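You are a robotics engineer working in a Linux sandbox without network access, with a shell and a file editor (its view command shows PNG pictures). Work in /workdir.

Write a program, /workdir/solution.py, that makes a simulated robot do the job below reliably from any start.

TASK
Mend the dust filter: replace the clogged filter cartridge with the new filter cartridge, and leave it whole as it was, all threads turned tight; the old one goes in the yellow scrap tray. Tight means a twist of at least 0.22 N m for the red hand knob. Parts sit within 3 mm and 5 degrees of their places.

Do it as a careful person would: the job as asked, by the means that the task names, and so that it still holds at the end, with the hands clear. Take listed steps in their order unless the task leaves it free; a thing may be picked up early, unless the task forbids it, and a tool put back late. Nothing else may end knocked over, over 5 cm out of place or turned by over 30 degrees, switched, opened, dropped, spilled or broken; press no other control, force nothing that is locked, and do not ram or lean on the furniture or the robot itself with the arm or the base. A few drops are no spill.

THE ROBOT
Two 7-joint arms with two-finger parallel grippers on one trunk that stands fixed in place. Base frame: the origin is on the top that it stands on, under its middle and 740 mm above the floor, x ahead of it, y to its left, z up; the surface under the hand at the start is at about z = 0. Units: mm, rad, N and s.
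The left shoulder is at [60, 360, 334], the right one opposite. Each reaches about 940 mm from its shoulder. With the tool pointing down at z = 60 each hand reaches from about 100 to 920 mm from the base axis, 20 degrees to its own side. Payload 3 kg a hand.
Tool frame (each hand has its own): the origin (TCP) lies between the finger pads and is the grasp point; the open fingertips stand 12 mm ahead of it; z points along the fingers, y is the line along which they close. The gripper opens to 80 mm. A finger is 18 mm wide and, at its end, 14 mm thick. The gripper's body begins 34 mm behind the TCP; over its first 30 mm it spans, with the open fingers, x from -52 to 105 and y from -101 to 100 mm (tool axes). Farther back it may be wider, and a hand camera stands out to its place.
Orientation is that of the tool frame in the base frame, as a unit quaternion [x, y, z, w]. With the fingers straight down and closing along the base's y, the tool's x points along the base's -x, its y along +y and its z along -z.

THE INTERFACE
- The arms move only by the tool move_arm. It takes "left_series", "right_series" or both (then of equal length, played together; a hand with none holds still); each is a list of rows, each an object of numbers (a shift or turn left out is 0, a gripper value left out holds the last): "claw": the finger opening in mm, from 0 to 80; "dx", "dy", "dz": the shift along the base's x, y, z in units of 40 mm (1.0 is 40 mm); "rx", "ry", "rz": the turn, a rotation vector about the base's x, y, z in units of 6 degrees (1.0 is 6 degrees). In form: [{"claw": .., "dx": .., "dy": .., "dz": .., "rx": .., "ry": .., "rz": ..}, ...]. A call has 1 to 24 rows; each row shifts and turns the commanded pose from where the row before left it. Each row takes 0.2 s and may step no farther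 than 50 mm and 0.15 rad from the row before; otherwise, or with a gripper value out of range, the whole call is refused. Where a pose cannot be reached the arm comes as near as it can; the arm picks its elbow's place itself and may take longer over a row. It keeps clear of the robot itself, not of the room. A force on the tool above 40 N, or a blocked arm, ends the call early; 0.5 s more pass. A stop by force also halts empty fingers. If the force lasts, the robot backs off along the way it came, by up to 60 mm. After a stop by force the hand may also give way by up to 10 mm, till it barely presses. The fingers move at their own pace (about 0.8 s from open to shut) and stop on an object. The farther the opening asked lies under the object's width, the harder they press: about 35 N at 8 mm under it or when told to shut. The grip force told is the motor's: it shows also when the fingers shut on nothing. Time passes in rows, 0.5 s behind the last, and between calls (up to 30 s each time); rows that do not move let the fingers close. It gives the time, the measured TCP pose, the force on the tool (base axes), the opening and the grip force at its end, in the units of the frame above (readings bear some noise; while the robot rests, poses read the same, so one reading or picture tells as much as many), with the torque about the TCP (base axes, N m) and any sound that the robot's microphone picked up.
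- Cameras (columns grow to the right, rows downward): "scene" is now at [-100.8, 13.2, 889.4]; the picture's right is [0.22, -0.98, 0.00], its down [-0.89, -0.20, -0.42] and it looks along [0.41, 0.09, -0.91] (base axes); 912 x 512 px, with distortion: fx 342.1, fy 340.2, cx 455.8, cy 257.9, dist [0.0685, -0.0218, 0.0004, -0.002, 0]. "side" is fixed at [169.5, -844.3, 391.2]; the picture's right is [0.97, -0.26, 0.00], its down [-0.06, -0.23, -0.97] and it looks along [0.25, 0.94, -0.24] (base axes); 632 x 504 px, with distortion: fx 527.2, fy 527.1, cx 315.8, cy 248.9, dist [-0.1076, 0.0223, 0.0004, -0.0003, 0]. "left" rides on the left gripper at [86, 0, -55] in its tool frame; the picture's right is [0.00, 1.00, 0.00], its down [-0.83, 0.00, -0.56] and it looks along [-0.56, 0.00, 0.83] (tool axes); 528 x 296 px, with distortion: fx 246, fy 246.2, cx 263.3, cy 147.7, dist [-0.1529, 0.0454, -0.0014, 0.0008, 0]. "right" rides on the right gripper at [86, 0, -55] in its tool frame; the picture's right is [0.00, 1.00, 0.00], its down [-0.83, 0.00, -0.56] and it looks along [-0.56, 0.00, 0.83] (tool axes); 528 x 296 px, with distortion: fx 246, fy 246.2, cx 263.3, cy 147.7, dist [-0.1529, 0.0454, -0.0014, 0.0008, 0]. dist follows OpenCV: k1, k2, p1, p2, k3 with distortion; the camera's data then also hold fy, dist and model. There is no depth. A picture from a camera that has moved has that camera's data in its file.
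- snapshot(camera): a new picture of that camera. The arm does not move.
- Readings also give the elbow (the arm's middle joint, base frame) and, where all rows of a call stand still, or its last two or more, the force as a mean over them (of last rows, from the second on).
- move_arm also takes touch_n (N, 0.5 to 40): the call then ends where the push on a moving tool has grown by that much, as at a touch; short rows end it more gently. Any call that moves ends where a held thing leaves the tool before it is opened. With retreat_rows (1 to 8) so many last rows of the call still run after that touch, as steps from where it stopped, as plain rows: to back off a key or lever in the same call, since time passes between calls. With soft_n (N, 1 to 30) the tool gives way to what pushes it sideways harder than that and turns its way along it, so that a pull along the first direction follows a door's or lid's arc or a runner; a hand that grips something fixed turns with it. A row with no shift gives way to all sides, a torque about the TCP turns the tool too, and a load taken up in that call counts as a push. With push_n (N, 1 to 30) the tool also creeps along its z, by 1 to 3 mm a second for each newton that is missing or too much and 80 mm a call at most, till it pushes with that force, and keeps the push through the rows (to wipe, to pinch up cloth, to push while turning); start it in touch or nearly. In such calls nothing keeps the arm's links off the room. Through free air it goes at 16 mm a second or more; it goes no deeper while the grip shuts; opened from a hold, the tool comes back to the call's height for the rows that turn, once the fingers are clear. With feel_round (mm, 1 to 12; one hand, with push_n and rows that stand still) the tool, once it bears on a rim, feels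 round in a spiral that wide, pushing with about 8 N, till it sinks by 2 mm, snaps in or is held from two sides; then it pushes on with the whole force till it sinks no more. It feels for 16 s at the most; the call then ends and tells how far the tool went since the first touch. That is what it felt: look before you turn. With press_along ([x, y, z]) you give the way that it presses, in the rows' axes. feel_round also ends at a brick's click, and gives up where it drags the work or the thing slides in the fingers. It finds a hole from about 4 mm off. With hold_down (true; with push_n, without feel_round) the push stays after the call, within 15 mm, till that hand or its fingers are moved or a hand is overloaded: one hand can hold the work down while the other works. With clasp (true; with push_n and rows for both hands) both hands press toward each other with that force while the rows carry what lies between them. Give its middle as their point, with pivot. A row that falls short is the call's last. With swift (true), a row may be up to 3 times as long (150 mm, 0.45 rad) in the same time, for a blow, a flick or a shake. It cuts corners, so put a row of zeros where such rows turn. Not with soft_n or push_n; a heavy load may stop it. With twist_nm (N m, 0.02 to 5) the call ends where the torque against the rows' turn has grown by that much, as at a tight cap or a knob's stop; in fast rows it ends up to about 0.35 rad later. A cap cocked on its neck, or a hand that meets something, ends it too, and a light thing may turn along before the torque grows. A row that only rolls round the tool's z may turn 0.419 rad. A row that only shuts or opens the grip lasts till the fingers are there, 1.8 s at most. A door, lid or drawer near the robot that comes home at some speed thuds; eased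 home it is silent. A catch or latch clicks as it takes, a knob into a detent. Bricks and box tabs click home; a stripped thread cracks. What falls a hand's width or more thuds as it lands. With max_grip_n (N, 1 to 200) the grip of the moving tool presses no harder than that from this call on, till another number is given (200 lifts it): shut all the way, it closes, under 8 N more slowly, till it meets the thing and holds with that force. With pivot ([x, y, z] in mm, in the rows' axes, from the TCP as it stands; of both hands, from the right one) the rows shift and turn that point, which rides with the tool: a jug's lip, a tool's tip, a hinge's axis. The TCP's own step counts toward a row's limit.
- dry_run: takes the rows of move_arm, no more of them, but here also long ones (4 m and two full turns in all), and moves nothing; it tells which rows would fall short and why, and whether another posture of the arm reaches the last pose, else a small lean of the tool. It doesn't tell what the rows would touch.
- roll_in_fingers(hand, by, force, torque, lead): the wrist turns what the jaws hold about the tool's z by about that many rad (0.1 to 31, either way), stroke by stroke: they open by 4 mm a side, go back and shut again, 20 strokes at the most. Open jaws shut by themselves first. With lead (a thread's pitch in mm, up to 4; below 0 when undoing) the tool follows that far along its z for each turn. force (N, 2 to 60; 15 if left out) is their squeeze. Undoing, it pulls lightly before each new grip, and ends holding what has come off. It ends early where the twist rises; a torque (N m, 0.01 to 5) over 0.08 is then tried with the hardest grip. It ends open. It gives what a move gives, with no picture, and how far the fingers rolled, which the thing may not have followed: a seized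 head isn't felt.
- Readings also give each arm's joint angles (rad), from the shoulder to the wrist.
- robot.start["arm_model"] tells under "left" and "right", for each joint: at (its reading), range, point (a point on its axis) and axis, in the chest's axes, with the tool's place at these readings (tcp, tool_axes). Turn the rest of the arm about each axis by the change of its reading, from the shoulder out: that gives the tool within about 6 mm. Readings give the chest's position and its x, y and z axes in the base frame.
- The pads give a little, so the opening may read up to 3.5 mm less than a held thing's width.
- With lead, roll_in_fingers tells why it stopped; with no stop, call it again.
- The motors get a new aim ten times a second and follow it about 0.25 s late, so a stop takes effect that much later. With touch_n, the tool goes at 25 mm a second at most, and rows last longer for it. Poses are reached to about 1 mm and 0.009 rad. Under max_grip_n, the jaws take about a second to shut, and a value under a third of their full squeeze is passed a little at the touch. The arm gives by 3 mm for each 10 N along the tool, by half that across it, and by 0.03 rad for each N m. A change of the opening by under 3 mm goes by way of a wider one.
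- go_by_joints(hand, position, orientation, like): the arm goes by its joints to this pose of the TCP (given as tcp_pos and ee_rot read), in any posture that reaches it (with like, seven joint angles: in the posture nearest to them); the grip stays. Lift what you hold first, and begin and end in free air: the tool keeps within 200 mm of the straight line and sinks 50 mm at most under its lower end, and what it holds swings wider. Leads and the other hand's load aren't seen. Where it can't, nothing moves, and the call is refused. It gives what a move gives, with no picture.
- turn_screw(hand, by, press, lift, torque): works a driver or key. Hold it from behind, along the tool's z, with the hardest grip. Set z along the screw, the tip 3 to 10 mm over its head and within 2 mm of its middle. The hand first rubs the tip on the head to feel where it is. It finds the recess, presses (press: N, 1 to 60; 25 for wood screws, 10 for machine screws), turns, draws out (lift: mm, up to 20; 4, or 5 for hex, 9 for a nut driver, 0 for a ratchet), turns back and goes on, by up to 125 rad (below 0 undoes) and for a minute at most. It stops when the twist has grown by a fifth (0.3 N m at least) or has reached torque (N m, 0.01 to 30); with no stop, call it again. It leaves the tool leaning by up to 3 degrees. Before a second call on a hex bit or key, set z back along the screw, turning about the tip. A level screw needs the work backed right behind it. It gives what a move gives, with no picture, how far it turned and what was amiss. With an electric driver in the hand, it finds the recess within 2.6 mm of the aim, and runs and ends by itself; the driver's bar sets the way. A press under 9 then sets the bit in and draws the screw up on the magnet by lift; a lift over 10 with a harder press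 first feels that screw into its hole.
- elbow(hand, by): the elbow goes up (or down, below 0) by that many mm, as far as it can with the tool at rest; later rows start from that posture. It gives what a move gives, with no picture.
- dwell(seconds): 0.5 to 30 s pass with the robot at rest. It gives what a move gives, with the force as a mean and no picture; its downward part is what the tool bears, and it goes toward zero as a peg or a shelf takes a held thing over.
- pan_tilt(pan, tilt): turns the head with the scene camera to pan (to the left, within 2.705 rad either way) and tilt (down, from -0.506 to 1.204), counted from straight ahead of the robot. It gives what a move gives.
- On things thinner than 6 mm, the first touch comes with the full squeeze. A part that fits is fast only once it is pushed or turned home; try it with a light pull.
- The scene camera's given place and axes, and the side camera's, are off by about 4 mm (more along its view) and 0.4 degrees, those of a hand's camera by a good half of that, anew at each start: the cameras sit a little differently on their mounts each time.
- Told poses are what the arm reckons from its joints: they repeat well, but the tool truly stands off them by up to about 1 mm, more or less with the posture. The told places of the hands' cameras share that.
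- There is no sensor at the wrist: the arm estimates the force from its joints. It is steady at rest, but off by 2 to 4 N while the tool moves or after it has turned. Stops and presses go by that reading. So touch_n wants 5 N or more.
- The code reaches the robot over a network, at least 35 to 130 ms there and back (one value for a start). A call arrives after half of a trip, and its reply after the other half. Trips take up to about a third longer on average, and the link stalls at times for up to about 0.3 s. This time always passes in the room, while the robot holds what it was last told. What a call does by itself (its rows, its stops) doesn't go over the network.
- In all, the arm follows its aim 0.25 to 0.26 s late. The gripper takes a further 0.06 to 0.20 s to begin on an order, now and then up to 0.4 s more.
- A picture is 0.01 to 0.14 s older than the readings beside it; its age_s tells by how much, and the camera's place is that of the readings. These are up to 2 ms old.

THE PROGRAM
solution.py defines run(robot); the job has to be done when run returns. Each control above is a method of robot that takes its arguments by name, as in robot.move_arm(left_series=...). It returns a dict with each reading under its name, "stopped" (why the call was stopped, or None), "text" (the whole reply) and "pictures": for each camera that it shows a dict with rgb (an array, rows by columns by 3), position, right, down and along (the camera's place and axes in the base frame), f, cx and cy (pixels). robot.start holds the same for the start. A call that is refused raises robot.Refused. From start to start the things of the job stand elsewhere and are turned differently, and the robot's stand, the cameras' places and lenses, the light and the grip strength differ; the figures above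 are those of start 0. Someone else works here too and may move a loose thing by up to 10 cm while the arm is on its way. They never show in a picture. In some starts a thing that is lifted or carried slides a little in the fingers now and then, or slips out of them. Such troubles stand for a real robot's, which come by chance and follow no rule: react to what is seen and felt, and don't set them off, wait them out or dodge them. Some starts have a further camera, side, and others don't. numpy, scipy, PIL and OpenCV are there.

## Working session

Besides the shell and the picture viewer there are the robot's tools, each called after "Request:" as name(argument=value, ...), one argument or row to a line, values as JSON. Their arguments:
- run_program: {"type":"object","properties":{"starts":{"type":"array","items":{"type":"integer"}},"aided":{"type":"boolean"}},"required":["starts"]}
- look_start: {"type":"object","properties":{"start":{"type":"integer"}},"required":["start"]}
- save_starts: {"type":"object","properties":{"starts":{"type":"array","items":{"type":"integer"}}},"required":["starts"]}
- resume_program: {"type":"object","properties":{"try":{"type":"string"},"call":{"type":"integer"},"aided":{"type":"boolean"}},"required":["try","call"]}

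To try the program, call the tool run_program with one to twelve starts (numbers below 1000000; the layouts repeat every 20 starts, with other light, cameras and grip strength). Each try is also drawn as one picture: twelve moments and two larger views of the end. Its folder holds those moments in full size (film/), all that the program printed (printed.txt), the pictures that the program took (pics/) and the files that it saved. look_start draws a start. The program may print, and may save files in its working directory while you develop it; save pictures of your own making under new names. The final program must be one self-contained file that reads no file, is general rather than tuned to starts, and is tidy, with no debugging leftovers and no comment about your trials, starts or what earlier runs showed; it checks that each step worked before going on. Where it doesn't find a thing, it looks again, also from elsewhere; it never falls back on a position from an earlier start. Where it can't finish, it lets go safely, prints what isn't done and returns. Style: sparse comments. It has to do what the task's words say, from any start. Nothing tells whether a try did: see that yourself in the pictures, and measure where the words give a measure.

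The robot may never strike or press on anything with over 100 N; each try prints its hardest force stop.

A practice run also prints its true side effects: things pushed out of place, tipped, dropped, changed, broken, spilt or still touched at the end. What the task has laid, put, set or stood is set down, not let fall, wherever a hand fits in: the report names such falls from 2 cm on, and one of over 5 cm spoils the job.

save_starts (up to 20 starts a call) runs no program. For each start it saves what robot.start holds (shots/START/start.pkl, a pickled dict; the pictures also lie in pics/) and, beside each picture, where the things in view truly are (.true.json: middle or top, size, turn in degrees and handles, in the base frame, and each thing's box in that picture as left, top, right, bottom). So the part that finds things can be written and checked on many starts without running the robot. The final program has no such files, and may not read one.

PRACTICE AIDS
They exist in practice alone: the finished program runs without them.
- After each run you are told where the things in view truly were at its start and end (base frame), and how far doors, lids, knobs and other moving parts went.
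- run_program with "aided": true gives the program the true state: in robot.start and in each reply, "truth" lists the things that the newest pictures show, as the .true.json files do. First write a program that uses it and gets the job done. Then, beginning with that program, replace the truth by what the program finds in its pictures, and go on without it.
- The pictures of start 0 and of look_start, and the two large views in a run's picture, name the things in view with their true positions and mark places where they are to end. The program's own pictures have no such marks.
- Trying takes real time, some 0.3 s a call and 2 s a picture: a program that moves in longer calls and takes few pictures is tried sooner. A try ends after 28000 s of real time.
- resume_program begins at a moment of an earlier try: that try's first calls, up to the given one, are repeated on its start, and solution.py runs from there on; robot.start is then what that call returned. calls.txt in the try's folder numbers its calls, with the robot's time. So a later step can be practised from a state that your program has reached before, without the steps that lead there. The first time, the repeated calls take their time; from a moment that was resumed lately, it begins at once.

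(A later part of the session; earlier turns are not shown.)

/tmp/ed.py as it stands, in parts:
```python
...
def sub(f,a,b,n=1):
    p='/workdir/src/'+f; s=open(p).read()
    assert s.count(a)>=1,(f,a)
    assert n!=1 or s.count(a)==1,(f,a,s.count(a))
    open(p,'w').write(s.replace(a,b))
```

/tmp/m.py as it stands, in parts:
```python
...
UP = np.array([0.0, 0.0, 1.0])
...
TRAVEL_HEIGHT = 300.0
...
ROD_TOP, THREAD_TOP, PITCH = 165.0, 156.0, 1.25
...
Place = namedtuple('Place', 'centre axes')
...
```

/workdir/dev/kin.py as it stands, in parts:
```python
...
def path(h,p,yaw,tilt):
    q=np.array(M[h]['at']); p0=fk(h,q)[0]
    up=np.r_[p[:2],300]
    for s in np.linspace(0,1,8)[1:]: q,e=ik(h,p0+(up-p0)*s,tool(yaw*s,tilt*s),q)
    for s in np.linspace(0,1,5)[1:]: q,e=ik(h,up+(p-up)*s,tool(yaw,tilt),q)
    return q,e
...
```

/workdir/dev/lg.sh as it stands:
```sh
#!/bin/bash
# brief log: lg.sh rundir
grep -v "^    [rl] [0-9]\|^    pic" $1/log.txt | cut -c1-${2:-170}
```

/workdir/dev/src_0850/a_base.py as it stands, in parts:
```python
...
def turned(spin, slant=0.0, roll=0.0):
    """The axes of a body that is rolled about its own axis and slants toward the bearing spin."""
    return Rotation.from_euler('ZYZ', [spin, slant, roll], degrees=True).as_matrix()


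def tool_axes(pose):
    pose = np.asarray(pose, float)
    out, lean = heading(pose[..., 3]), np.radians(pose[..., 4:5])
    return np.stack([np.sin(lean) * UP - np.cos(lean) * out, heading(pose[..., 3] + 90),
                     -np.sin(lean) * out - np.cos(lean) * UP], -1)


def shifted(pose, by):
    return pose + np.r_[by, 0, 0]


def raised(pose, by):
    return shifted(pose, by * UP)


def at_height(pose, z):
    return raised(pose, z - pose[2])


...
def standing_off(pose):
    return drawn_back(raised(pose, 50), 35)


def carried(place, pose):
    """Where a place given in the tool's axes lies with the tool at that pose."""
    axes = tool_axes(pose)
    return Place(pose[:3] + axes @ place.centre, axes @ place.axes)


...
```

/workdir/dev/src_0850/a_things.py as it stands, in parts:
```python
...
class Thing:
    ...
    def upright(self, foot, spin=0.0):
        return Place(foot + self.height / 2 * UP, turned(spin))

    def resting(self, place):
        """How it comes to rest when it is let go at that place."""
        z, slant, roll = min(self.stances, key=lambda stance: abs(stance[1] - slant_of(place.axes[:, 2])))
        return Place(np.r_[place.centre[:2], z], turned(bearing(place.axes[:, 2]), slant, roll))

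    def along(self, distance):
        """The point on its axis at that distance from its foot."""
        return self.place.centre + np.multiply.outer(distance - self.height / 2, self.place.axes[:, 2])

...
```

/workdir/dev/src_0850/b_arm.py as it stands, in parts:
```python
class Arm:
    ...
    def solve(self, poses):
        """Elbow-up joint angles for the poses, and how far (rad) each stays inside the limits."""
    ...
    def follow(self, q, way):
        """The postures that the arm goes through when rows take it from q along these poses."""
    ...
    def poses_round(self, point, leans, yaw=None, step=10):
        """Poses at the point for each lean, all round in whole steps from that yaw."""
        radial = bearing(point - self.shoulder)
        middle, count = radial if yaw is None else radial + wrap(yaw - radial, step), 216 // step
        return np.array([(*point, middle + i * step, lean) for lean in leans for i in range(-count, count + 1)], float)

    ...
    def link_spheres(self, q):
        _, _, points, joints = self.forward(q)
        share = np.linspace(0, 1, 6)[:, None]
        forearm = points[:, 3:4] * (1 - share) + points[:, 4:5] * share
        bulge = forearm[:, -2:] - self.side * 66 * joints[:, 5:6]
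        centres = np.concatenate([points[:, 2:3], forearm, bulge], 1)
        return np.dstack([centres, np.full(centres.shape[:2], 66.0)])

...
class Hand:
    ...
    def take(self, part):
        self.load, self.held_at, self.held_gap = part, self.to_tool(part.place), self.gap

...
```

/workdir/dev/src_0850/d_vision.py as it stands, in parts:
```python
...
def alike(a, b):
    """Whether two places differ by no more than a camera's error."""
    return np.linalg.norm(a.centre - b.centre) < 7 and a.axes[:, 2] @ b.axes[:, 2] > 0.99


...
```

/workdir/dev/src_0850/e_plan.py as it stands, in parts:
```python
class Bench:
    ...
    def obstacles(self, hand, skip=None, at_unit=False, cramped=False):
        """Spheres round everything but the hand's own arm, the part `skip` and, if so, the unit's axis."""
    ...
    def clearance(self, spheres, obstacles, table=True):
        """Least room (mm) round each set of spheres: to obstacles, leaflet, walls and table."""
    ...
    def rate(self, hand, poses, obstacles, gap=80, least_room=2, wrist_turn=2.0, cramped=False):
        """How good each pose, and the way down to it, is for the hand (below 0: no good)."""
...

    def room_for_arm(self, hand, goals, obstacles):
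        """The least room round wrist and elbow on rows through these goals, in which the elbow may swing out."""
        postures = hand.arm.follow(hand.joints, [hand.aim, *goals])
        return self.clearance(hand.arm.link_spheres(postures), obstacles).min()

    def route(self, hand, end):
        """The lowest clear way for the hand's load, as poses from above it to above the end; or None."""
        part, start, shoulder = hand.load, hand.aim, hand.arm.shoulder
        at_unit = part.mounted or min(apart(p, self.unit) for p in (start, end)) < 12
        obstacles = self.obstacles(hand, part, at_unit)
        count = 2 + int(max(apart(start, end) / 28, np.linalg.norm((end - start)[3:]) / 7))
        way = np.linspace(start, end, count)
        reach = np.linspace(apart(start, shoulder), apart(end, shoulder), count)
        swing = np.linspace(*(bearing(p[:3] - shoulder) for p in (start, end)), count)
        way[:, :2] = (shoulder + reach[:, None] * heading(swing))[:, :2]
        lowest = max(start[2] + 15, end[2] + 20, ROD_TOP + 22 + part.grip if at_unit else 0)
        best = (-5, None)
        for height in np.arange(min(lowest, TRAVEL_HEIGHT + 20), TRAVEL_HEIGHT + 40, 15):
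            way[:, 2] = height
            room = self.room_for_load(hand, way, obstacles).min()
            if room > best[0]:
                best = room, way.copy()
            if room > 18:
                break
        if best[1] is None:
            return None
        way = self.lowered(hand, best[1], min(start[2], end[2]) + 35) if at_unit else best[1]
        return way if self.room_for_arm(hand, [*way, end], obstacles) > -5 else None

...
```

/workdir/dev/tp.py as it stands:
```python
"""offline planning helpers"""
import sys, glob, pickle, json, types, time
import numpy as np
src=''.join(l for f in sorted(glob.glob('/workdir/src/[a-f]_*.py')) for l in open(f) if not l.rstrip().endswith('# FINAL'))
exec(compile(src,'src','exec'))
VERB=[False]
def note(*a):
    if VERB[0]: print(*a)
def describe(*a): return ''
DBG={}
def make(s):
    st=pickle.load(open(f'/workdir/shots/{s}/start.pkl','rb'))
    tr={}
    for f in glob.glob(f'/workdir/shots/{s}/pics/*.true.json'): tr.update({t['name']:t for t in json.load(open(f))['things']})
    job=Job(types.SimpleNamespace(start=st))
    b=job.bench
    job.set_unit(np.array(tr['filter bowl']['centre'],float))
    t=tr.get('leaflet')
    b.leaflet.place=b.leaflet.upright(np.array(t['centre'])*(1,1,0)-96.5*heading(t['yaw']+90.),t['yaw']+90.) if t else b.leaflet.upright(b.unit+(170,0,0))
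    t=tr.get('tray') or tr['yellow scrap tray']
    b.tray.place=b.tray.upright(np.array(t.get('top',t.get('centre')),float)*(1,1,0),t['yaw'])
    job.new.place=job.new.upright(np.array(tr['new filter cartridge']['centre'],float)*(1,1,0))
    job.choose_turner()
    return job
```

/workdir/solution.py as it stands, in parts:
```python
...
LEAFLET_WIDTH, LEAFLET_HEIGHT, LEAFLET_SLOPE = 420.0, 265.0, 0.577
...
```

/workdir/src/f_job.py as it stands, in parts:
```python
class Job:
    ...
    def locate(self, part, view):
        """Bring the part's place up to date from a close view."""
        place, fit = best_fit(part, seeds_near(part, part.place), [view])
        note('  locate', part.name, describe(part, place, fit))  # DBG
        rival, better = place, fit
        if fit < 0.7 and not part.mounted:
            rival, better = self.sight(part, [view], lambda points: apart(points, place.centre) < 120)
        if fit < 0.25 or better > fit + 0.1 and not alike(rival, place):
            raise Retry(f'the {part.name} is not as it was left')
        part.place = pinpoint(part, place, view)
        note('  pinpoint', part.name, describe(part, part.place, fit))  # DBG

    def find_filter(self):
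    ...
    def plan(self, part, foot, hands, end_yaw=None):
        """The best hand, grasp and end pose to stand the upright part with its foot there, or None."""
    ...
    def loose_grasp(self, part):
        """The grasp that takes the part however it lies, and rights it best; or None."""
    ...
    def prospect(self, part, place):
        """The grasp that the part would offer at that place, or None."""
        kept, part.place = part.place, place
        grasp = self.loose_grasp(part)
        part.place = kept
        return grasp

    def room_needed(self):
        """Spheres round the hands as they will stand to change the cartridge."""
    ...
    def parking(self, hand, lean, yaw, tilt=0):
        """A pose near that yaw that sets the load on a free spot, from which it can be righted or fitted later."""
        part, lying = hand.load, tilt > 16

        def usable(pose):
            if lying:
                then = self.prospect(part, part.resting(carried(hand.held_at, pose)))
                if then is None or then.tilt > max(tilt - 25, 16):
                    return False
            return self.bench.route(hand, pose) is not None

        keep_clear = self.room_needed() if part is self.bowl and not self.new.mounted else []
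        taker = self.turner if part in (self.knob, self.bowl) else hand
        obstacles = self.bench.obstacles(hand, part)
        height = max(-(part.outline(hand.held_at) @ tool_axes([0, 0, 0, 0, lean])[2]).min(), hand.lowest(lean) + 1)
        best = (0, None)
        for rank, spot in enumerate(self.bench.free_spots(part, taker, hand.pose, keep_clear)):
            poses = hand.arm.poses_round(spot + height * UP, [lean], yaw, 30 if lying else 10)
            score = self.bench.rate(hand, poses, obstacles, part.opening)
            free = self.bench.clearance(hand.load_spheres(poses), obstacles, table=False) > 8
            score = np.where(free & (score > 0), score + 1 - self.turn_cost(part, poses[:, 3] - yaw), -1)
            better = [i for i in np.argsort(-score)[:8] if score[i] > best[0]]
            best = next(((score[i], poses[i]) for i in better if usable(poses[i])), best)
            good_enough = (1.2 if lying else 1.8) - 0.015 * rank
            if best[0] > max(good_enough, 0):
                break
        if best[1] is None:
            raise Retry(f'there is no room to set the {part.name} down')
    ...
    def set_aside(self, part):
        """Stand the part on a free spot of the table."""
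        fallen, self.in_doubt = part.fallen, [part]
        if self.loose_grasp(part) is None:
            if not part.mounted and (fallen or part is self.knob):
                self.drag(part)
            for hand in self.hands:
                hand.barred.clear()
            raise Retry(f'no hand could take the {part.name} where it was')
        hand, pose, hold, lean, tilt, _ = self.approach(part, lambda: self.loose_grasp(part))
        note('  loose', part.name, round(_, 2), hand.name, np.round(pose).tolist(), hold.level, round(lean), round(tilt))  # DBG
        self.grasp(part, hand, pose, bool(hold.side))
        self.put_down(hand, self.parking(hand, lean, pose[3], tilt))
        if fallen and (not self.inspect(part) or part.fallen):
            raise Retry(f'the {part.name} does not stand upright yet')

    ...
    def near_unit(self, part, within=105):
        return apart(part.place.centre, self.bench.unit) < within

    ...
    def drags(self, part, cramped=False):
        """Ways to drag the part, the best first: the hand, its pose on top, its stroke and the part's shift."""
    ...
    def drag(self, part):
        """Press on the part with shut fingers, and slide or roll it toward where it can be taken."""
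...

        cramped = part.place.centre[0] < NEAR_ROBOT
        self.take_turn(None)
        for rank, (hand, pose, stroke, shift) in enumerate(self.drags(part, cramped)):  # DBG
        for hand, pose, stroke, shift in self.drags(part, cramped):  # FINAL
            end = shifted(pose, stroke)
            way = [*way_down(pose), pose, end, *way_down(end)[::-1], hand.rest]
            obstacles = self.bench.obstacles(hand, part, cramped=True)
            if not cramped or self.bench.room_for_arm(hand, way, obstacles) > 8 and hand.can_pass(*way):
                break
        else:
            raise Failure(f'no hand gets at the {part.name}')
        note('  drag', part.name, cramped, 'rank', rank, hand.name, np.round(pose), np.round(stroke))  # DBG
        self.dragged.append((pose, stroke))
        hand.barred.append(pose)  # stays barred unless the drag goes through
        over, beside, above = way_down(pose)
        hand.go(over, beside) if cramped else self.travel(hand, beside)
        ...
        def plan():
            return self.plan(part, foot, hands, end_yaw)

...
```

```bash
cd /workdir; dev/lg.sh runs/037_start1 150 | sed -n '/INJECT/,$p' | head -40; echo ......; dev/lg.sh runs/037_start6 150 | sed -n '/INJECT/,$p' | head -50; cat dev/p11.py
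```

```text
INJECT drop clogged cartridge [ 70. 139.  93. 230.  25.] [328. -88.   0.]
RETRY the clogged cartridge slipped out of the fingers (injected) 215.3 25.1
  sighted tray [178.5, 149.9, 17.5] slant 0 spin 118 fit 0.47 ERR [-1.5, -1.1, 0.0] tilt 0 dspin -35
  sighted clogged cartridge [37.3, 102.3, 37.5] slant 0 spin 42 fit 0.41 ERR [-4.7, -1.7, 0.0] tilt 0 dspin 23
  stance clogged cartridge [40.7, 105.6, 37.5] slant 0 spin 32 fit 0.77 ERR [-1.3, 1.6, 0.0] tilt 0 dspin 13
  askew clogged cartridge [41.4, 105.4, 38.5] slant 0 spin 47 fit 0.78 ERR [-0.6, 1.4, 1.0] tilt 0 dspin 28
  plan clogged cartridge 0 None
RETRY no hand could take the clogged cartridge where it was 240.5 227.6
  sighted clogged cartridge [38.4, 107.7, 37.5] slant 0 spin -13 fit 0.39 ERR [-3.6, 3.7, 0.0] tilt 0 dspin -32
  stance clogged cartridge [40.8, 105.6, 37.5] slant 0 spin 19 fit 0.77 ERR [-1.2, 1.6, 0.0] tilt 0 dspin 0
  askew clogged cartridge [41.5, 105.7, 38.6] slant 0 spin 20 fit 0.79 ERR [-0.5, 1.7, 1.1] tilt 0 dspin 1
  plan clogged cartridge 0 None
RETRY no hand could take the clogged cartridge where it was 268.8 255.5
  sighted clogged cartridge [38.1, 108.0, 37.5] slant 0 spin 18 fit 0.39 ERR [-3.9, 4.0, 0.0] tilt 0 dspin 0
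  stance clogged cartridge [40.9, 105.4, 37.5] slant 0 spin 25 fit 0.78 ERR [-1.1, 1.4, 0.0] tilt 0 dspin 6
  askew clogged cartridge [41.7, 105.6, 38.9] slant 0 spin 45 fit 0.80 ERR [-0.3, 1.6, 1.4] tilt 0 dspin 26
  plan clogged cartridge 0 None
RETRY no hand could take the clogged cartridge where it was 298.1 283.5
  sighted clogged cartridge [38.2, 108.1, 37.5] slant 0 spin 24 fit 0.39 ERR [-3.8, 4.1, 0.0] tilt 0 dspin 5
  stance clogged cartridge [40.7, 105.5, 37.5] slant 0 spin -7 fit 0.77 ERR [-1.3, 1.5, 0.0] tilt 0 dspin -26
  askew clogged cartridge [41.6, 105.3, 38.9] slant 0 spin 12 fit 0.79 ERR [-0.4, 1.3, 1.4] tilt 0 dspin -6
  plan clogged cartridge 0 None
RETRY no hand could take the clogged cartridge where it was 326.8 312.3
  sighted clogged cartridge [38.0, 108.1, 37.5] slant 0 spin 24 fit 0.41 ERR [-4.0, 4.1, 0.0] tilt 0 dspin 5
  stance clogged cartridge [40.6, 105.7, 37.5] slant 0 spin 47 fit 0.78 ERR [-1.4, 1.7, 0.0] tilt 0 dspin 28
  askew clogged cartridge [41.6, 105.5, 38.9] slant 0 spin 46 fit 0.79 ERR [-0.4, 1.5, 1.4] tilt 0 dspin 27
  plan clogged cartridge 0 None
RETRY no hand could take the clogged cartridge where it was 356.2 341.3
  sighted clogged cartridge [38.1, 108.1, 37.5] slant 0 spin 15 fit 0.40 ERR [-3.9, 4.1, 0.0] tilt 0 dspin -3
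  stance clogged cartridge [40.7, 105.5, 37.5] slant 0 spin 21 fit 0.77 ERR [-1.3, 1.5, 0.0] tilt 0 dspin 2
  askew clogged cartridge [41.3, 105.4, 38.7] slant 0 spin 47 fit 0.79 ERR [-0.7, 1.4, 1.2] tilt 0 dspin 28
  plan clogged cartridge 0 None
RETRY no hand could take the clogged cartridge where it was 385.6 370.5
  sighted clogged cartridge [38.0, 107.9, 37.5] slant 0 spin 14 fit 0.39 ERR [-4.0, 3.9, 0.0] tilt 0 dspin -4
  stance clogged cartridge [40.7, 105.7, 37.5] slant 0 spin -9 fit 0.77 ERR [-1.3, 1.7, 0.0] tilt 0 dspin -28
  askew clogged cartridge [41.7, 105.5, 39.1] slant 0 spin 0 fit 0.79 ERR [-0.3, 1.5, 1.6] tilt 0 dspin -19
  plan clogged cartridge 0 None
RETRY no hand could take the clogged cartridge where it was 413.2 400.0
  sighted clogged cartridge [38.5, 108.2, 37.5] slant 0 spin 12 fit 0.40 ERR [-3.5, 4.2, 0.0] tilt 0 dspin -6
  stance clogged cartridge [40.8, 105.5, 37.5] slant 0 spin 20 fit 0.78 ERR [-1.2, 1.5, 0.0] tilt 0 dspin 1
......
INJECT drop knob [ 69. -30.  47.   8.   0.] [278. -38.   0.]
RETRY the knob slipped out of the fingers (injected) 302.6 258.8
  sighted knob [63.7, -26.3, 12.0] slant 0 spin 28 fit 0.65 ERR [-3.5, -0.3, 0.0] tilt 0 dspin -3
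  stance knob [65.0, -25.5, 12.0] slant 0 spin 104 fit 0.76 ERR [-2.3, 0.5, 0.0] tilt 0 dspin 0
  askew knob [66.5, -25.2, 15.6] slant 3 spin 103 fit 0.83 ERR [-0.8, 0.8, 3.6] tilt 0 dspin 0
STEP take the bowl off 324.7
  locate bowl [277.1, -37.5, 94.0] slant 0 spin 0 fit 0.50 ERR [0.1, 0.5, 0.0] tilt 0 dspin 18
  pinpoint bowl [277.1, -37.3, 94.0] slant 0 spin 0 fit 0.50 ERR [0.1, 0.7, 0.0] tilt 0 dspin 18
  loose bowl 1.01 right [277.0, -37.0, 148.0, 54.0, 30.0] 108 30 0
  plan clogged cartridge 2.32 ('left', [278.0, -38.0, 104.0, -40.0, 55.0], [293.0, 249.0, 68.0, -50.0, 55.0])
  plan new cartridge 3.3 ('right', [242.0, -324.0, 64.0, 20.0, 55.0], [278.0, -38.0, 104.0, 20.0, 55.0])
  parking bowl 2.13 [158.0, 62.0, 109.0, 54.0, 30.0]
  down bowl -0.4
STEP put the clogged cartridge in the tray 349.7
  plan clogged cartridge 2.32 ('left', [278.0, -38.0, 104.0, -40.0, 55.0], [293.0, 249.0, 68.0, -50.0, 55.0])
  plan clogged cartridge 2.32 ('left', [278.0, -38.0, 104.0, -40.0, 55.0], [293.0, 249.0, 68.0, -50.0, 55.0])
  locate clogged cartridge [277.9, -38.6, 77.5] slant 0 spin -21 fit 0.69 ERR [0.9, -0.6, 0.0] tilt 0 dspin -3
  pinpoint clogged cartridge [277.9, -38.6, 77.5] slant 0 spin -21 fit 0.69 ERR [0.9, -0.6, 0.0] tilt 0 dspin -3
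  down clogged cartridge -0.6
  locate clogged cartridge [294.7, 248.7, 41.5] slant 0 spin -11 fit 0.78 ERR [1.7, -1.3, 0.0] tilt 0 dspin 15
  pinpoint clogged cartridge [294.7, 248.7, 41.5] slant 0 spin -11 fit 0.78 ERR [1.7, -1.3, 0.0] tilt 0 dspin 15
  tray [291.6, 248.1, 17.5] slant 0 spin 91 fit 0.63 ERR [-0.4, 1.1, 0.0] tilt 0 dspin 35
STEP clear the way 379.2
STEP fit the new cartridge 379.2
  plan new cartridge 3.3 ('right', [242.0, -324.0, 64.0, 20.0, 55.0], [278.0, -38.0, 104.0, 20.0, 55.0])
  plan new cartridge 3.3 ('right', [242.0, -324.0, 64.0, 20.0, 55.0], [278.0, -38.0, 104.0, 20.0, 55.0])
  plan new cartridge 3.3 ('right', [242.0, -324.0, 64.0, 20.0, 55.0], [278.0, -38.0, 104.0, 20.0, 55.0])
  locate new cartridge [243.5, -327.8, 37.5] slant 0 spin 11 fit 0.88 ERR [0.5, 0.2, 0.0] tilt 0 dspin -3
  pinpoint new cartridge [243.5, -327.8, 37.5] slant 0 spin 11 fit 0.88 ERR [0.5, 0.2, 0.0] tilt 0 dspin -3
  load new cartridge [243.0, -327.6, 38.7] slant 0 spin 11 fit 0.84 ERR [-0.0, 0.4, 1.2] tilt 0 dspin -3 [ 1.2  0.3 -0.3]
  load new cartridge [277.1, -38.2, 225.7] slant 0 spin 11 fit 0.83 ERR [0.1, 0.8, 1.2] tilt 0 dspin -3 [ 0.8  0.6 -0.5]
  seat new cartridge -0.2
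  seated new cartridge [276.8, -37.6, 77.5] slant 0 spin 0 fit 0.69 ERR [-0.2, 0.4, 0.0] tilt 0 dspin -15
STEP put the bowl back 410.0
  plan bowl 4.62 ('right', [158.0, 61.0, 108.0, 50.0, 30.0], [278.0, -38.0, 148.0, 50.0, 30.0])
  plan bowl 4.62 ('right', [158.0, 61.0, 108.0, 50.0, 30.0], [278.0, -38.0, 148.0, 50.0, 30.0])
  plan bowl 4.62 ('right', [158.0, 61.0, 108.0, 50.0, 30.0], [278.0, -38.0, 148.0, 50.0, 30.0])
  locate bowl [157.3, 60.6, 54.0] slant 0 spin 9 fit 0.65 ERR [-0.7, 0.6, 0.0] tilt 0 dspin 27
  pinpoint bowl [157.5, 60.8, 54.0] slant 0 spin 9 fit 0.65 ERR [-0.5, 0.8, 0.0] tilt 0 dspin 27
  load bowl [156.6, 59.7, 58.2] slant 0 spin 9 fit 0.63 ERR [-0.4, -0.3, 4.2] tilt 0 dspin 27 [ 3.3 -0.1 -2.9]
  load bowl [276.6, -39.0, 244.5] slant 0 spin 9 fit 0.57 ERR [-0.4, -0.0, 3.5] tilt 0 dspin 27 [ 2.9 -0.1 -2.6]
  seat bowl 0.3
  seated bowl [277.5, -37.6, 94.0] slant 0 spin 0 fit 0.62 ERR [0.5, 1.4, 0.0] tilt 0 dspin 18
STEP screw the knob on and tighten it 439.8
  plan knob 0 None
  drag knob True rank 13 left [ 67. -27.  35. -35.  40.] [ -0. -45.   0.]
RETRY no hand could take the knob where it was 444.7 469.6
  sighted knob [64.1, -71.0, 12.0] slant 0 spin 32 fit 0.59 ERR [-3.2, -1.1, 0.0] tilt 0 dspin 0
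  stance knob [65.4, -70.5, 12.0] slant 0 spin 32 fit 0.83 ERR [-1.9, -0.6, 0.0] tilt 0 dspin 0
  askew knob [66.2, -70.4, 14.4] slant 2 spin 32 fit 0.85 ERR [-1.0, -0.4, 2.4] tilt 0 dspin 0
"""bowl off / on planning over the layouts"""
import sys; sys.path.insert(0,'/workdir/dev')
from tp import *
LOG=[]
def note(*a): LOG.append(a)
import tp; tp.note=note
for s in range(int(sys.argv[1]),int(sys.argv[2])):
    job=make(s); b=job.bench; u=b.unit; b.leaflet_width=LEAFLET_WIDTH; t=time.time()
    def virtual(hand,part,pose):
        hand.aim=pose.copy(); hand.pose=pose.copy(); hand.axes=tool_axes(pose); hand.joints=hand.arm.solve(pose)[0][0]; hand.gap=part.width; hand.take(part)
    def park(hand,part,lean,yaw):
        end=job.parking(hand,lean,yaw); sc=LOG[-1][2]
        part.place=part.upright(end[:3]*(1,1,0)); part.mounted=False; hand.load=None
        return end,sc
    h=job.turner; virtual(h,job.knob,np.r_[u+200*UP,job.stroke_yaw+180,0]); ek,sk=park(h,job.knob,0,job.stroke_yaw+90)
    g=job.loose_grasp(job.bowl); virtual(g.hand,job.bowl,g.pose); eb,sb=park(g.hand,job.bowl,g.end_lean,g.pose[3])
    job.plan(job.old,b.tray.along(4),job.hands); so=LOG[-1][2]
    job.old.place=job.old.upright(b.tray.along(4)); job.old.mounted=False
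    job.plan(job.new,u+40*UP,job.hands); sn=LOG[-1][2]
    job.new.place=job.new.upright(u+40*UP); job.new.mounted=True
    p=job.plan(job.bowl,u+40*UP,[job.turner]); sp=LOG[-1][2]
    print(s,'knob',np.round(ek[[0,1,3]]),sk,'pick',g.hand.name[0],round(g.pose[3]),round(g.pose[4]),'park',np.round(eb[[0,1,3]]),sb,'old',so,'new',sn,'refit',round(p[1][3]),round(p[2][3]),sp,'net',round(eb[3]-g.pose[3]+p[2][3]-p[1][3]),'%.0fs'%(time.time()-t),flush=True)
```

```bash
cd /workdir; dev/lg.sh runs/037_start6 150 | sed -n '/drag knob/,$p' | sed -n 1,70p; echo; sed -n 168,192p runs/037_start18/log.txt | cut -c1-220; grep -n " q \[[^,]*, [^,]*, -\?[12]\.[0-9]" runs/037_start10/log.txt | cut -c1-200 | head
```

```text
  drag knob True rank 13 left [ 67. -27.  35. -35.  40.] [ -0. -45.   0.]
RETRY no hand could take the knob where it was 444.7 469.6
  sighted knob [64.1, -71.0, 12.0] slant 0 spin 32 fit 0.59 ERR [-3.2, -1.1, 0.0] tilt 0 dspin 0
  stance knob [65.4, -70.5, 12.0] slant 0 spin 32 fit 0.83 ERR [-1.9, -0.6, 0.0] tilt 0 dspin 0
  askew knob [66.2, -70.4, 14.4] slant 2 spin 32 fit 0.85 ERR [-1.0, -0.4, 2.4] tilt 0 dspin 0
  plan knob 0 None
   refused it found no way there; nothing moved
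   refused it found no way there; nothing moved
   refused it found no way there; nothing moved
RETRY the left hand did not get through 501.7 509.9
  sighted knob [64.4, -72.2, 12.0] slant 0 spin 28 fit 0.60 ERR [-2.8, -2.2, 0.0] tilt 0 dspin -4
  stance knob [65.2, -70.7, 12.0] slant 0 spin 32 fit 0.86 ERR [-2.0, -0.7, 0.0] tilt 0 dspin 0
  askew knob [65.9, -70.8, 13.8] slant 2 spin 32 fit 0.87 ERR [-1.4, -0.8, 1.8] tilt 0 dspin 0
  plan knob 0 None
  drag knob True rank 3 left [ 66. -71.  36. -17.  20.] [ 39. -23.   0.]
RETRY no hand could take the knob where it was 539.0 565.8
  sighted knob [64.7, -67.7, 12.0] slant 0 spin 32 fit 0.61 ERR [-3.6, -0.8, 0.0] tilt 0 dspin -2
  stance knob [65.9, -67.7, 12.0] slant 0 spin 34 fit 0.82 ERR [-2.4, -0.7, 0.0] tilt 0 dspin 0
  askew knob [66.7, -67.3, 14.2] slant 2 spin 34 fit 0.86 ERR [-1.6, -0.4, 2.2] tilt 0 dspin 0
  plan knob 0 None
  locate knob [68.2, -67.4, 12.0] slant 0 spin 107 fit 0.83 ERR [-0.1, -0.4, 0.0] tilt 0 dspin 0
  pinpoint knob [68.3, -67.4, 12.0] slant 0 spin 107 fit 0.83 ERR [-0.0, -0.5, 0.0] tilt 0 dspin 0
  loose knob -0.32 right [68.0, -67.0, 17.0, -19.0, 46.0] 16 45 1
  parking knob 1.61 [138.0, 82.0, 18.0, 21.0, 45.0]
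  down knob -0.1
  plan knob 0 None
  locate knob [137.5, 83.8, 12.0] slant 0 spin 146 fit 0.91 ERR [-0.3, 0.3, 0.0] tilt 0 dspin 0
  pinpoint knob [137.6, 83.7, 12.0] slant 0 spin 146 fit 0.91 ERR [-0.3, 0.2, 0.0] tilt 0 dspin 0
  loose knob 0.6 right [138.0, 84.0, 17.0, 3.0, 16.0] 16 16 0
  parking knob 1.72 [158.0, 102.0, 17.0, 3.0, 16.0]
  down knob -0.2
  plan knob 0 None
RETRY no hand gets at the knob 637.3 577.6
  sighted knob [154.8, 103.2, 12.0] slant 0 spin 78 fit 0.61 ERR [-3.0, 0.8, 0.0] tilt 0 dspin 3
  stance knob [157.7, 102.7, 12.0] slant 180 spin -140 fit 0.75 ERR [-0.2, 0.2, 0.0] tilt 0 dspin 0
  askew knob [157.5, 102.3, 15.2] slant 176 spin -139 fit 0.79 ERR [-0.3, -0.1, 3.2] tilt 0 dspin 1
  locate knob [149.6, 102.3, 12.0] slant 180 spin -69 fit 0.51 ERR [-8.2, -0.1, 0.0] tilt 0 dspin 0
RETRY the knob is not as it was left 671.5 652.1
  sighted knob [154.7, 102.9, 12.0] slant 0 spin 75 fit 0.62 ERR [-3.1, 0.5, 0.0] tilt 0 dspin 0
  stance knob [157.6, 102.8, 12.0] slant 180 spin -141 fit 0.75 ERR [-0.2, 0.4, 0.0] tilt 0 dspin 0
  askew knob [157.4, 102.2, 15.8] slant 177 spin -142 fit 0.79 ERR [-0.4, -0.2, 3.8] tilt 0 dspin -1
  locate knob [149.0, 103.1, 12.0] slant 180 spin -69 fit 0.51 ERR [-8.8, 0.7, 0.0] tilt 0 dspin 0
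RETRY the knob is not as it was left 707.4 688.1
  sighted knob [158.0, 97.1, 16.0] slant 44 spin 161 fit 0.61 ERR [0.2, -5.4, 4.0] tilt 0 dspin 14
  stance knob [157.1, 101.9, 12.0] slant 0 spin 75 fit 0.79 ERR [-0.7, -0.6, 0.0] tilt 0 dspin 0
  askew knob [157.3, 102.6, 8.7] slant 1 spin 75 fit 0.88 ERR [-0.6, 0.2, -3.3] tilt 0 dspin 0
  plan knob 0 None
  locate knob [157.4, 102.4, 12.0] slant 0 spin 75 fit 0.91 ERR [-0.5, -0.0, 0.0] tilt 0 dspin 0
  pinpoint knob [157.5, 102.3, 12.0] slant 0 spin 75 fit 0.91 ERR [-0.3, -0.1, 0.0] tilt 0 dspin 0
  loose knob 0.82 right [158.0, 102.0, 17.0, 3.0, 16.0] 16 16 0
  parking knob 1.71 [158.0, 102.0, 17.0, 3.0, 16.0]
  down knob -0.2
  plan knob 0 None
  locate knob [156.5, 102.8, 12.0] slant 0 spin 75 fit 0.91 ERR [-0.4, 0.4, 0.0] tilt 0 dspin 0
  pinpoint knob [156.7, 102.9, 12.0] slant 0 spin 75 fit 0.91 ERR [-0.2, 0.5, 0.0] tilt 0 dspin 0
  loose knob 0.81 right [157.0, 103.0, 17.0, 3.0, 16.0] 16 16 0
  parking knob 1.71 [158.0, 102.0, 17.0, 3.0, 16.0]
  down knob -0.1
  plan knob 0 None
RETRY no hand gets at the knob 772.1 724.2
  sighted knob [157.5, 96.5, 16.0] slant 44 spin 159 fit 0.62 ERR [0.6, -6.0, 4.0] tilt 0 dspin 12
  stance knob [156.5, 102.3, 12.0] slant 0 spin 75 fit 0.79 ERR [-0.3, -0.1, 0.0] tilt 0 dspin 0
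  askew knob [156.6, 102.8, 8.8] slant 1 spin 75 fit 0.88 ERR [-0.2, 0.4, -3.2] tilt 0 dspin 0
  plan knob 0 None
  locate knob [156.6, 102.7, 12.0] slant 0 spin 146 fit 0.91 ERR [-0.2, 0.2, 0.0] tilt 0 dspin 0
  pinpoint knob [156.8, 102.6, 12.0] slant 0 spin 146 fit 0.91 ERR [-0.1, 0.1, 0.0] tilt 0 dspin 0
  loose knob 0.8 right [157.0, 103.0, 17.0, 2.0, 16.0] 16 16 0
  parking knob 1.72 [158.0, 102.0, 17.0, 2.0, 16.0]
  down knob 0.1
  plan knob 0 None

STEP clear the way 243.4
    l 246.2 [268.6, 239.5, 300.9, -40.2, 54.6] e [-0.5, 0.9, 0.9, 0.0, -0.3] F [-1.2, 0.1, 0.5] T -0.4 g 77.5 q [0.7, -0.3, -0.1, 2.5, -0.1, 1.9, -0.1]   
    l 248.0 [118.9, 167.6, 300.4, 8.9, 61.9] e [0.0, 0.0, 0.0, 0.0, 0.0] F [-0.3, -1.9, -1.3] T -0.21 g 77.5 q [0.6, -0.6, 0.0, 2.9, 0.6, 1.8, 0.6] {'swing': [-0.0, 0.0, 0.0, -0.0, -0.0, 0.0, 0.0]}  
    l 250.0 [117.7, 167.5, 105.4, 9.3, 62.4] e [-0.7, -0.0, -0.3, 0.2, 0.4] F [0.3, -2.1, -0.6] T -0.09 g 77.5 q [0.6, 0.1, 0.1, 2.9, 0.8, 1.2, 0.1]   
    pic 20 left approach bowl
  locate bowl [43.2, 154.9, 40.0] slant 89 spin 9 fit 0.65 ERR [-0.8, -1.1, 0.0] tilt 90 dspin -17
  pinpoint bowl [43.2, 154.9, 40.0] slant 89 spin 9 fit 0.65 ERR [-0.8, -1.1, 0.0] tilt 90 dspin -17
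  loose bowl -0.24 left [96.0, 164.0, 44.0, 9.0, 62.0] 108 -28 0
    l 253.5 [96.3, 163.8, 105.4, 9.4, 62.2] e [-0.2, 0.3, -0.3, 0.2, 0.2] F [1.4, -2.4, -1.6] T -0.24 g 61.6 q [0.6, 0.0, 0.1, 2.9, 0.9, 1.2, 0.1]   
    l 256.6 [96.2, 163.5, 43.6, 9.4, 62.2] e [-0.3, -0.0, -0.4, 0.2, 0.2] F [-1.9, -0.8, 0.6] T 0.11 g 61.6 q [0.6, 0.3, 0.1, 2.8, 0.9, 1.0, -0.0] {'touch_n': 10}  
    l 258.2 [96.2, 163.6, 43.6, 9.4, 62.3] e [-0.3, 0.1, -0.4, 0.2, 0.3] F [-1.9, -0.9, 0.7] T 0.0 g 39.0 q [0.6, 0.3, 0.1, 2.8, 0.9, 1.0, -0.0] {'max_grip_n': 200}  
  plan clogged cartridge 1.45 ('left', [269.0, 238.0, 68.0, -40.0, 55.0], [267.0, 237.0, 68.0, -40.0, 55.0])
  plan new cartridge 3.32 ('right', [231.0, -246.0, 64.0, 10.0, 55.0], [227.0, -38.0, 104.0, 10.0, 55.0])
  parking bowl 1.0 [127.0, 42.0, 108.0, -241.0, -28.0]
    l 272.2 [95.7, 163.6, 127.9, 9.3, 62.1] e [-0.8, 0.1, -0.0, 0.2, 0.1] F [-1.1, -0.3, -1.6] T -0.19 g 39.0 q [0.6, -0.1, 0.1, 3.0, 0.8, 1.2, 0.2]   
    l 277.9 [114.6, 86.5, 127.3, -148.6, 5.2] e [-12.4, 44.8, -0.6, 92.2, 33.2] F [-0.1, 4.2, 0.7] T -0.17 g 39.0 q [2.0, -0.4, -0.8, 3.0, -0.8, 0.6, -0.7]   
    l 281.3 [126.1, 42.0, 128.2, -241.2, -27.7] e [-0.9, 0.3, 0.3, -0.3, 0.3] F [-1.4, 2.4, -2.0] T -0.33 g 39.0 q [2.8, -0.7, -1.6, 2.6, -0.6, 1.1, -2.4]   
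    l 283.0 [126.4, 41.8, 109.7, -241.2, -28.3] e [-0.6, 0.1, 21.8, -0.3, -0.3] F [1.6, 1.0, -1.7] T 0.07 g 38.7 q [2.9, -1.1, -1.7, 2.6, -0.9, 1.4, -2.2] {'touch_n': 8} stopped in row 2 (left hand): the force on the too
  down bowl 1.8
    l 284.0 [126.4, 41.8, 109.7, -241.1, -28.1] e [0.0, 0.0, 0.0, 0.1, 0.2] F [1.6, 1.3, -0.6] T 0.02 g 61.9 q [2.9, -1.1, -1.7, 2.6, -0.9, 1.4, -2.2]   
    l 285.2 [126.7, 42.0, 154.9, -241.1, -27.9] e [0.3, 0.2, 0.2, 0.1, 0.3] F [0.6, 0.4, 0.6] T -0.13 g 61.9 q [2.8, -1.1, -1.5, 2.6, -0.8, 1.4, -2.2]   
    l 287.0 [126.2, 41.9, 300.0, -241.1, -27.8] e [-0.2, 0.1, 0.0, 0.1, 0.5] F [1.6, 0.7, 0.9] T -0.14 g 61.9 q [2.7, -1.1, -1.2, 2.4, -0.6, 1.7, -2.2]   
RETRY there is no clear way for the left hand 218.6 287.0
    l 288.2 [126.3, 41.9, 299.7, -241.2, -28.1] e [0.1, 0.0, -0.3, -0.1, -0.3] F [1.3, -0.1, 0.4] T -0.01 g 79.8 q [2.7, -1.1, -1.2, 2.4, -0.6, 1.7, -2.2] {'max_grip_n': 200}  
    l 289.0 [126.3, 41.9, 299.7, -241.2, -28.1] e [0.1, 0.0, -0.3, -0.1, -0.3] F [1.3, -0.1, 0.5] T -0.01 g 79.8 q [2.7, -1.1, -1.2, 2.4, -0.6, 1.7, -2.2]   
221:    r 309.1 [58.1, 139.1, 167.5, -33.4, 40.0] e [-0.1, 0.1, 0.4, 0.2, 0.0] F [0.4, -1.7, -0.5] T -0.11 g 79.6 q [-0.4, -0.4, 1.8, 2.5, 1.5, 1.0, 0.9]   
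222:    r 310.5 [58.1, 139.6, 167.7, -33.4, 40.0] e [-0.1, 0.6, 0.6, 0.1, -0.0] F [0.4, -1.4, -1.3] T -0.06 g 0.0 q [-0.4, -0.4, 1.8, 2.5, 1.5, 1.0, 0.9] {'max_grip_n': 200}  
223:    r 311.7 [39.4, 152.0, 112.9, -33.4, 40.0] e [-0.1, 0.5, 0.6, 0.2, 0.0] F [-1.2, -0.6, 1.0] T -0.21 g 0.0 q [-0.5, -0.6, 2.0, 2.4, 1.7, 1.0, 0.8]   
224:    r 313.7 [39.2, 152.3, 93.6, -33.4, 40.0] e [-0.3, 0.8, 15.3, 0.1, -0.0] F [1.0, -0.7, 1.1] T -0.01 g 0.0 q [-0.7, -0.6, 2.2, 2.4, 1.7, 1.0, 0.8] {'touch_n': 7} stopped in row 2 (right hand): t
225:    r 315.9 [71.9, 183.6, 94.1, -33.4, 40.2] e [0.6, -0.2, 0.5, -0.0, 0.2] F [0.3, 0.7, 7.7] T 0.0 g 0.0 q [-0.8, -0.6, 2.2, 2.3, 1.7, 1.1, 0.8] {'push_n': 7, 'press_along': [0, 0, -1]}  
```

```bash
cd /workdir; python3 - <<'E'
import sys; sys.path.insert(0,'dev')
from ed import sub
# carries must leave the elbow up
sub('e_plan.py','''    def room_for_arm(self, hand, goals, obstacles):
        """The least room round wrist and elbow on rows through these goals, in which the elbow may swing out."""
        postures = hand.arm.follow(hand.joints, [hand.aim, *goals])
        return self.clearance(hand.arm.link_spheres(postures), obstacles).min()
''','''    def arm_passes(self, hand, goals, obstacles, least_room):
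        """Whether rows through these goals keep wrist and elbow clear, and leave the elbow up at the end."""
        postures = hand.arm.follow(hand.joints, [hand.aim, *goals])
        room = self.clearance(hand.arm.link_spheres(postures), obstacles).min()
        return room > least_room and abs(postures[-1, 2]) < 1.15
''')
sub('e_plan.py',"return way if self.room_for_arm(hand, [*way, end], obstacles) > -5 else None","return way if self.arm_passes(hand, [*way, end], obstacles, -5) else None")
sub('f_job.py',"self.bench.room_for_arm(hand, way, obstacles) > 8 and","self.bench.arm_passes(hand, way, obstacles, 8) and")
# parking must suit the hand that fits the part later
sub('f_job.py','''        def usable(pose):
            if lying:
                then = self.prospect(part, part.resting(carried(hand.held_at, pose)))
                if then is None or then.tilt > max(tilt - 25, 16):
                    return False
            return self.bench.route(hand, pose) is not None

        keep_clear = self.room_needed() if part is self.bowl and not self.new.mounted else []
        taker = self.turner if part in (self.knob, self.bowl) else hand
        obstacles''','''        def usable(pose):
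            if lying:
                then = self.prospect(part, part.resting(carried(hand.held_at, pose)))
                if then is None or then.tilt > max(tilt - 25, 16):
                    return False
            return self.bench.route(hand, pose) is not None

        def within_grasp(spot):
            poses = taker.arm.poses_round(spot + part.grip * UP, [part.lean], step=18)
            return (self.bench.rate(taker, poses, self.bench.obstacles(taker, part), part.opening) > 0).sum() > 2

        keep_clear = self.room_needed() if part is self.bowl and not self.new.mounted else []
        obstacles''')
sub('f_job.py','''        part, lying = hand.load, tilt > 16
''','''        part, lying = hand.load, tilt > 16
        taker = self.turner if part in (self.knob, self.bowl) else hand
''')
sub('f_job.py','''keep_clear)):
            poses = hand.arm.poses_round(spot + height''','''keep_clear)):
            if not (lying or hand is taker and abs(lean - part.lean) < 2 or within_grasp(spot)):
                continue
            poses = hand.arm.poses_round(spot + height''')
# an upright part that no hand can take is dragged too
sub('f_job.py','''            if not part.mounted and (fallen or part is self.knob):
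                self.drag(part)''','''            if not part.mounted and (fallen or part is self.knob or not any(hand.barred for hand in self.hands)):
                self.drag(part)''')
# a close view that is plainly better settles the doubt
sub('f_job.py','''        if fit < 0.25 or better > fit + 0.1 and not alike(rival, place):
            raise''','''        if fit < 0.25 or better > fit + 0.1 and not alike(rival, place):
            if better > 0.8 and not self.near_unit(part, 160):
                part.place = rival
                self.in_doubt.remove(part)
            raise''')
E
cat > dev/p30.py <<'E'
import sys; sys.path.insert(0,'/workdir/dev')
from tp import *
import tp; tp.VERB[0]=True
def virtual(hand,part,pose):
    hand.aim=pose.copy(); hand.pose=pose.copy(); hand.axes=tool_axes(pose); hand.joints=hand.arm.solve(pose)[0][0]; hand.gap=part.width; hand.take(part)
def rest(job):
    for h in job.hands: h.aim=h.rest.astype(float); h.pose=h.aim.copy(); h.joints=h.arm.solve(h.rest)[0][0]
# 18: bowl lying by the left base
job=make(18); b=job.bench; b.leaflet_width=LEAFLET_WIDTH; rest(job)
job.knob.place=job.knob.upright(np.array([347.,-78,0])); job.knob.mounted=False
job.old.place=job.old.upright(b.tray.along(4)); job.old.mounted=False
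job.bowl.place=Place(np.array([43.2,154.9,40]),turned(9,89)); job.bowl.mounted=False
t=time.time(); g=job.loose_grasp(job.bowl); print(g.hand.name,g.pose,g.end_lean); virtual(g.hand,job.bowl,g.pose)
try: job.parking(g.hand,g.end_lean,g.pose[3],g.tilt)
except Retry as e: print(e)
print(time.time()-t)
# 6: knob by the mast
job=make(6); b=job.bench; b.leaflet_width=LEAFLET_WIDTH; rest(job)
job.old.place=job.old.upright(b.tray.along(4)); job.old.mounted=False
job.new.place=job.new.upright(b.unit+40*UP); job.new.mounted=True
job.knob.place=job.knob.upright(np.array([68.,-67,0]),107); job.knob.mounted=False
t=time.time(); g=job.loose_grasp(job.knob); print(g.hand.name,g.pose,g.end_lean); virtual(g.hand,job.knob,g.pose)
e=job.parking(g.hand,g.end_lean,g.pose[3],g.tilt); print(time.time()-t)
job.knob.place=job.knob.upright(e[:3]*(1,1,0),20); job.plan(job.knob,b.unit+THREAD_TOP*UP,[job.turner],job.stroke_yaw+180)
# 1: upright cartridge by the mast
job=make(1); b=job.bench; b.leaflet_width=LEAFLET_WIDTH; rest(job)
job.knob.place=job.knob.upright(np.array([430.,-130,0])); job.knob.mounted=False
job.bowl.place=job.bowl.upright(np.array([200.,-40,0])); job.bowl.mounted=False
job.old.place=job.old.upright(np.array([41.,105,0])); job.old.mounted=False
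t=time.time(); D=job.drags(job.old,True); print(len(D),time.time()-t)
n=0
for rank,(hand,pose,stroke,shift) in enumerate(D):
    wd=lambda p:[at_height(standing_off(p), TRAVEL_HEIGHT), standing_off(p), raised(p, 22)]
    end=shifted(pose,stroke); way=[*wd(pose),pose,end,*wd(end)[::-1],hand.rest]
    if b.arm_passes(hand,way,b.obstacles(hand,job.old,cramped=True),8):
        print(rank,hand.name,np.round(pose),np.round(stroke)); n+=1
        if n>3: break
E
python3 dev/p30.py
```

```text
left [ 96.52704719 163.34617452  44.94242995   9.          62.        ] -27.000000000000014
  plan clogged cartridge 1.43 ('left', [267.0, 237.0, 68.0, -40.0, 55.0], [267.0, 237.0, 68.0, -40.0, 55.0])
  plan new cartridge 3.33 ('right', [230.0, -248.0, 64.0, 20.0, 55.0], [227.0, -38.0, 104.0, 20.0, 55.0])
  parking bowl 0.99 [127.0, 42.0, 108.0, -241.0, -27.0]
7.914550065994263
right [ 68. -67.  17. -19.  46.] 45.0
  parking knob 1.26 [157.0, 22.0, 18.0, 91.0, 45.0]
1.6561808586120605
  plan knob 1.22 ('right', [157.0, 22.0, 16.0, 200.0, 0.0], [277.0, -38.0, 172.0, 191.0, 0.0])
110 6.581116437911987
0 right [ 43. 105.  86.   2.  40.] [ 23. -39.   0.]
1 right [ 43. 105.  86.   2.  40.] [ 39. -23.   0.]
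2 right [ 43. 106.  86. 200. -35.] [ 23. -39.   0.]
3 right [ 43. 106.  86. 200. -35.] [ 39. -23.   0.]
```

```bash
cd /workdir; cat > dev/p31.py <<'E'
import sys; sys.path.insert(0,'/workdir/dev')
from tp import *
def virtual(hand,part,pose):
    hand.aim=pose.copy(); hand.pose=pose.copy(); hand.axes=tool_axes(pose); hand.joints=hand.arm.solve(pose)[0][0]; hand.gap=part.width; hand.take(part)
job=make(18); b=job.bench; b.leaflet_width=LEAFLET_WIDTH
job.knob.place=job.knob.upright(np.array([347.,-78,0])); job.knob.mounted=False
job.old.place=job.old.upright(b.tray.along(4)); job.old.mounted=False
job.bowl.place=Place(np.array([43.2,154.9,40]),turned(9,89)); job.bowl.mounted=False
g=job.loose_grasp(job.bowl); h=g.hand; virtual(h,job.bowl,g.pose)
end=np.array([127,42,108,-241,-27.])
way=b.route(h,end)
for q0 in (h.joints,np.array([0.6, 0.3, 0.1, 2.8, 0.9, 1.0, -0.0])):
    P=h.arm.follow(q0,[h.aim,*way,end]); print(np.round(P[::8],1), np.round(P[-1],1))
print(np.round(h.arm.solve(end)[0],1))
E
python3 dev/p31.py
```

```text
[[ 0.8  0.3  0.   2.8  1.   1.1 -0. ]
 [ 0.8 -0.1  0.   2.9  0.7  1.2  0.2]
 [ 0.9 -0.1  0.1  2.8  0.5  1.2  0.2]
 [ 1.  -0.1  0.2  2.8  0.2  1.1  0.1]
 [ 1.1 -0.2  0.3  2.8  0.1  1.  -0.1]
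 [ 1.2 -0.3  0.3  2.9 -0.1  0.8 -0.3]
 [ 1.2 -0.3  0.3  3.  -0.1  0.6 -0.7]
 [ 1.4 -0.3  0.   3.  -0.1  0.4 -1.3]
 [ 1.6 -0.3 -0.3  3.   0.1  0.4 -2. ]
 [ 1.7 -0.2 -0.5  2.9  0.2  0.7 -2.6]
 [ 1.8 -0.  -0.5  2.7  0.1  0.9 -3. ]] [ 1.8  0.1 -0.5  2.6  0.2  0.9 -3. ]
[[ 0.6  0.3  0.1  2.8  0.9  1.  -0. ]
 [ 0.7 -0.1  0.2  2.9  0.7  1.2  0.2]
 [ 0.8 -0.1  0.3  2.8  0.5  1.2  0.2]
 [ 0.9 -0.1  0.4  2.8  0.3  1.1  0.1]
 [ 0.9 -0.2  0.5  2.8  0.1  1.  -0.1]
 [ 1.  -0.3  0.5  2.9 -0.   0.8 -0.4]
 [ 1.1 -0.3  0.4  3.  -0.   0.6 -0.8]
 [ 1.3 -0.3  0.2  3.   0.   0.4 -1.4]
 [ 1.5 -0.3 -0.2  3.   0.2  0.4 -2.1]
 [ 1.6 -0.2 -0.3  2.9  0.2  0.7 -2.6]
 [ 1.6 -0.  -0.3  2.7  0.2  0.9 -3. ]] [ 1.6  0.1 -0.3  2.6  0.2  0.9 -3. ]
[[ 1.3  0.1  0.   2.6  0.1  0.9 -3. ]]
```

```bash
cd /workdir; awk '$0 ~ /28[4-9]\./' runs/037_start18/calls.txt | cut -c1-120 | head; cat > solution.py <<'E'
def run(robot):
    for by in (300, 300):
        try:
            r = robot.elbow(hand='left', by=by)
            print(r['text'])
        except robot.Refused as e:
            print('refused', e)
E
```

```text
138 284.0 s move_arm
139 285.2 s move_arm
140 287.0 s move_arm
141 288.2 s move_arm
142 289.0 s move_arm
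```

Request:
resume_program(
  try="037_start18",
  call=142,
)

```text
start 18: the program ran to its end; ended at 292 s after 2 calls; force stops 0; side effects: none; picture: runs/039_start18/film.png
truly, at the start (base frame, mm): new filter cartridge middle [230.0, -248.0, 38.0], turned -138.0 degrees; filter bowl middle [227.0, -38.0, 94.0], turned -90.0 degrees; red hand knob middle [227.0, -39.0, 160.0], turned -90.0 degrees; clogged filter cartridge middle [227.0, -38.0, 78.0], turned -90.0 degrees; tray top [267.0, 237.0, 4.0], turned -73.0 degrees; leaflet middle [503.0, -58.0, 133.0], turned -87.0 degrees
truly, at the end (base frame, mm): new filter cartridge middle [230.0, -248.0, 38.0], turned -138.0 degrees; filter bowl middle [125.0, 48.0, 54.0], turned -73.0 degrees; red hand knob middle [346.0, -77.0, 12.0], turned 107.0 degrees; clogged filter cartridge middle [270.0, 238.0, 42.0], turned -99.0 degrees; tray top [267.0, 237.0, 4.0], turned -73.0 degrees; yellow scrap tray middle [267.0, 237.0, 18.0], turned -73.0 degrees; leaflet middle [503.0, -58.0, 133.0], turned -87.0 degrees
time: 291.1
left_tcp_pos: [126.2, 42.1, 299.7]
left_ee_rot: [0.835, -0.494, -0.211, -0.121]
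left_wrist_force: [0.9, 0.3, 0.2]
left_ft_torque: [0.01, 0.05, 0.02]
left_finger_gap: 79.8
left_grasp_force: 0.0
left_joint angles: [1.874, -0.401, -0.545, 2.48, -0.037, 1.475, -2.782]
left_elbow: [118.0, 403.1, 652.9]
left hand out of reach, approached as far as the arm can: row 1
right_tcp_pos: [330.6, -379.2, 399.1]
right_ee_rot: [-0.001, 0.957, -0.003, -0.291]
right_wrist_force: [0.2, -3.1, -0.1]
right_ft_torque: [-0.23, -0.11, 0.25]
right_finger_gap: 79.3
right_grasp_force: 0.0
right_joint angles: [-0.047, -0.497, 0.002, 2.36, -0.033, 1.871, -0.047]
right_elbow: [-18.1, -356.1, 651.0]
chest position: [-0.0, 0.1, 334.0]
chest axes: [[1.0, 0.0001, 0.0], [-0.0001, 1.0, 0.0], [0.0, 0.0, 1.0]]
head pan, tilt: [0.248, 1.187]
time: 292.3
left_tcp_pos: [126.1, 42.1, 299.8]
left_ee_rot: [0.835, -0.494, -0.211, -0.121]
left_wrist_force: [1.1, 0.3, 0.4]
left_ft_torque: [-0.08, 0.08, 0.05]
left_finger_gap: 79.8
left_grasp_force: 0.1
left_joint angles: [1.555, -0.351, -0.243, 2.478, 0.052, 1.477, -2.882]
left_elbow: [78.8, 393.8, 658.1]
left hand out of reach, approached as far as the arm can: row 1
right_tcp_pos: [330.6, -379.2, 399.1]
right_ee_rot: [-0.001, 0.957, -0.003, -0.291]
right_wrist_force: [0.5, -3.0, 0.4]
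right_ft_torque: [-0.21, -0.14, 0.2]
right_finger_gap: 79.3
right_grasp_force: 0.0
right_joint angles: [-0.047, -0.499, 0.002, 2.36, -0.033, 1.869, -0.047]
right_elbow: [-18.1, -356.1, 651.0]
chest position: [-0.0, 0.1, 334.0]
chest axes: [[1.0, 0.0, 0.0], [0.0, 1.0, 0.0], [0.0, 0.0, 1.0]]
head pan, tilt: [0.248, 1.187]
```

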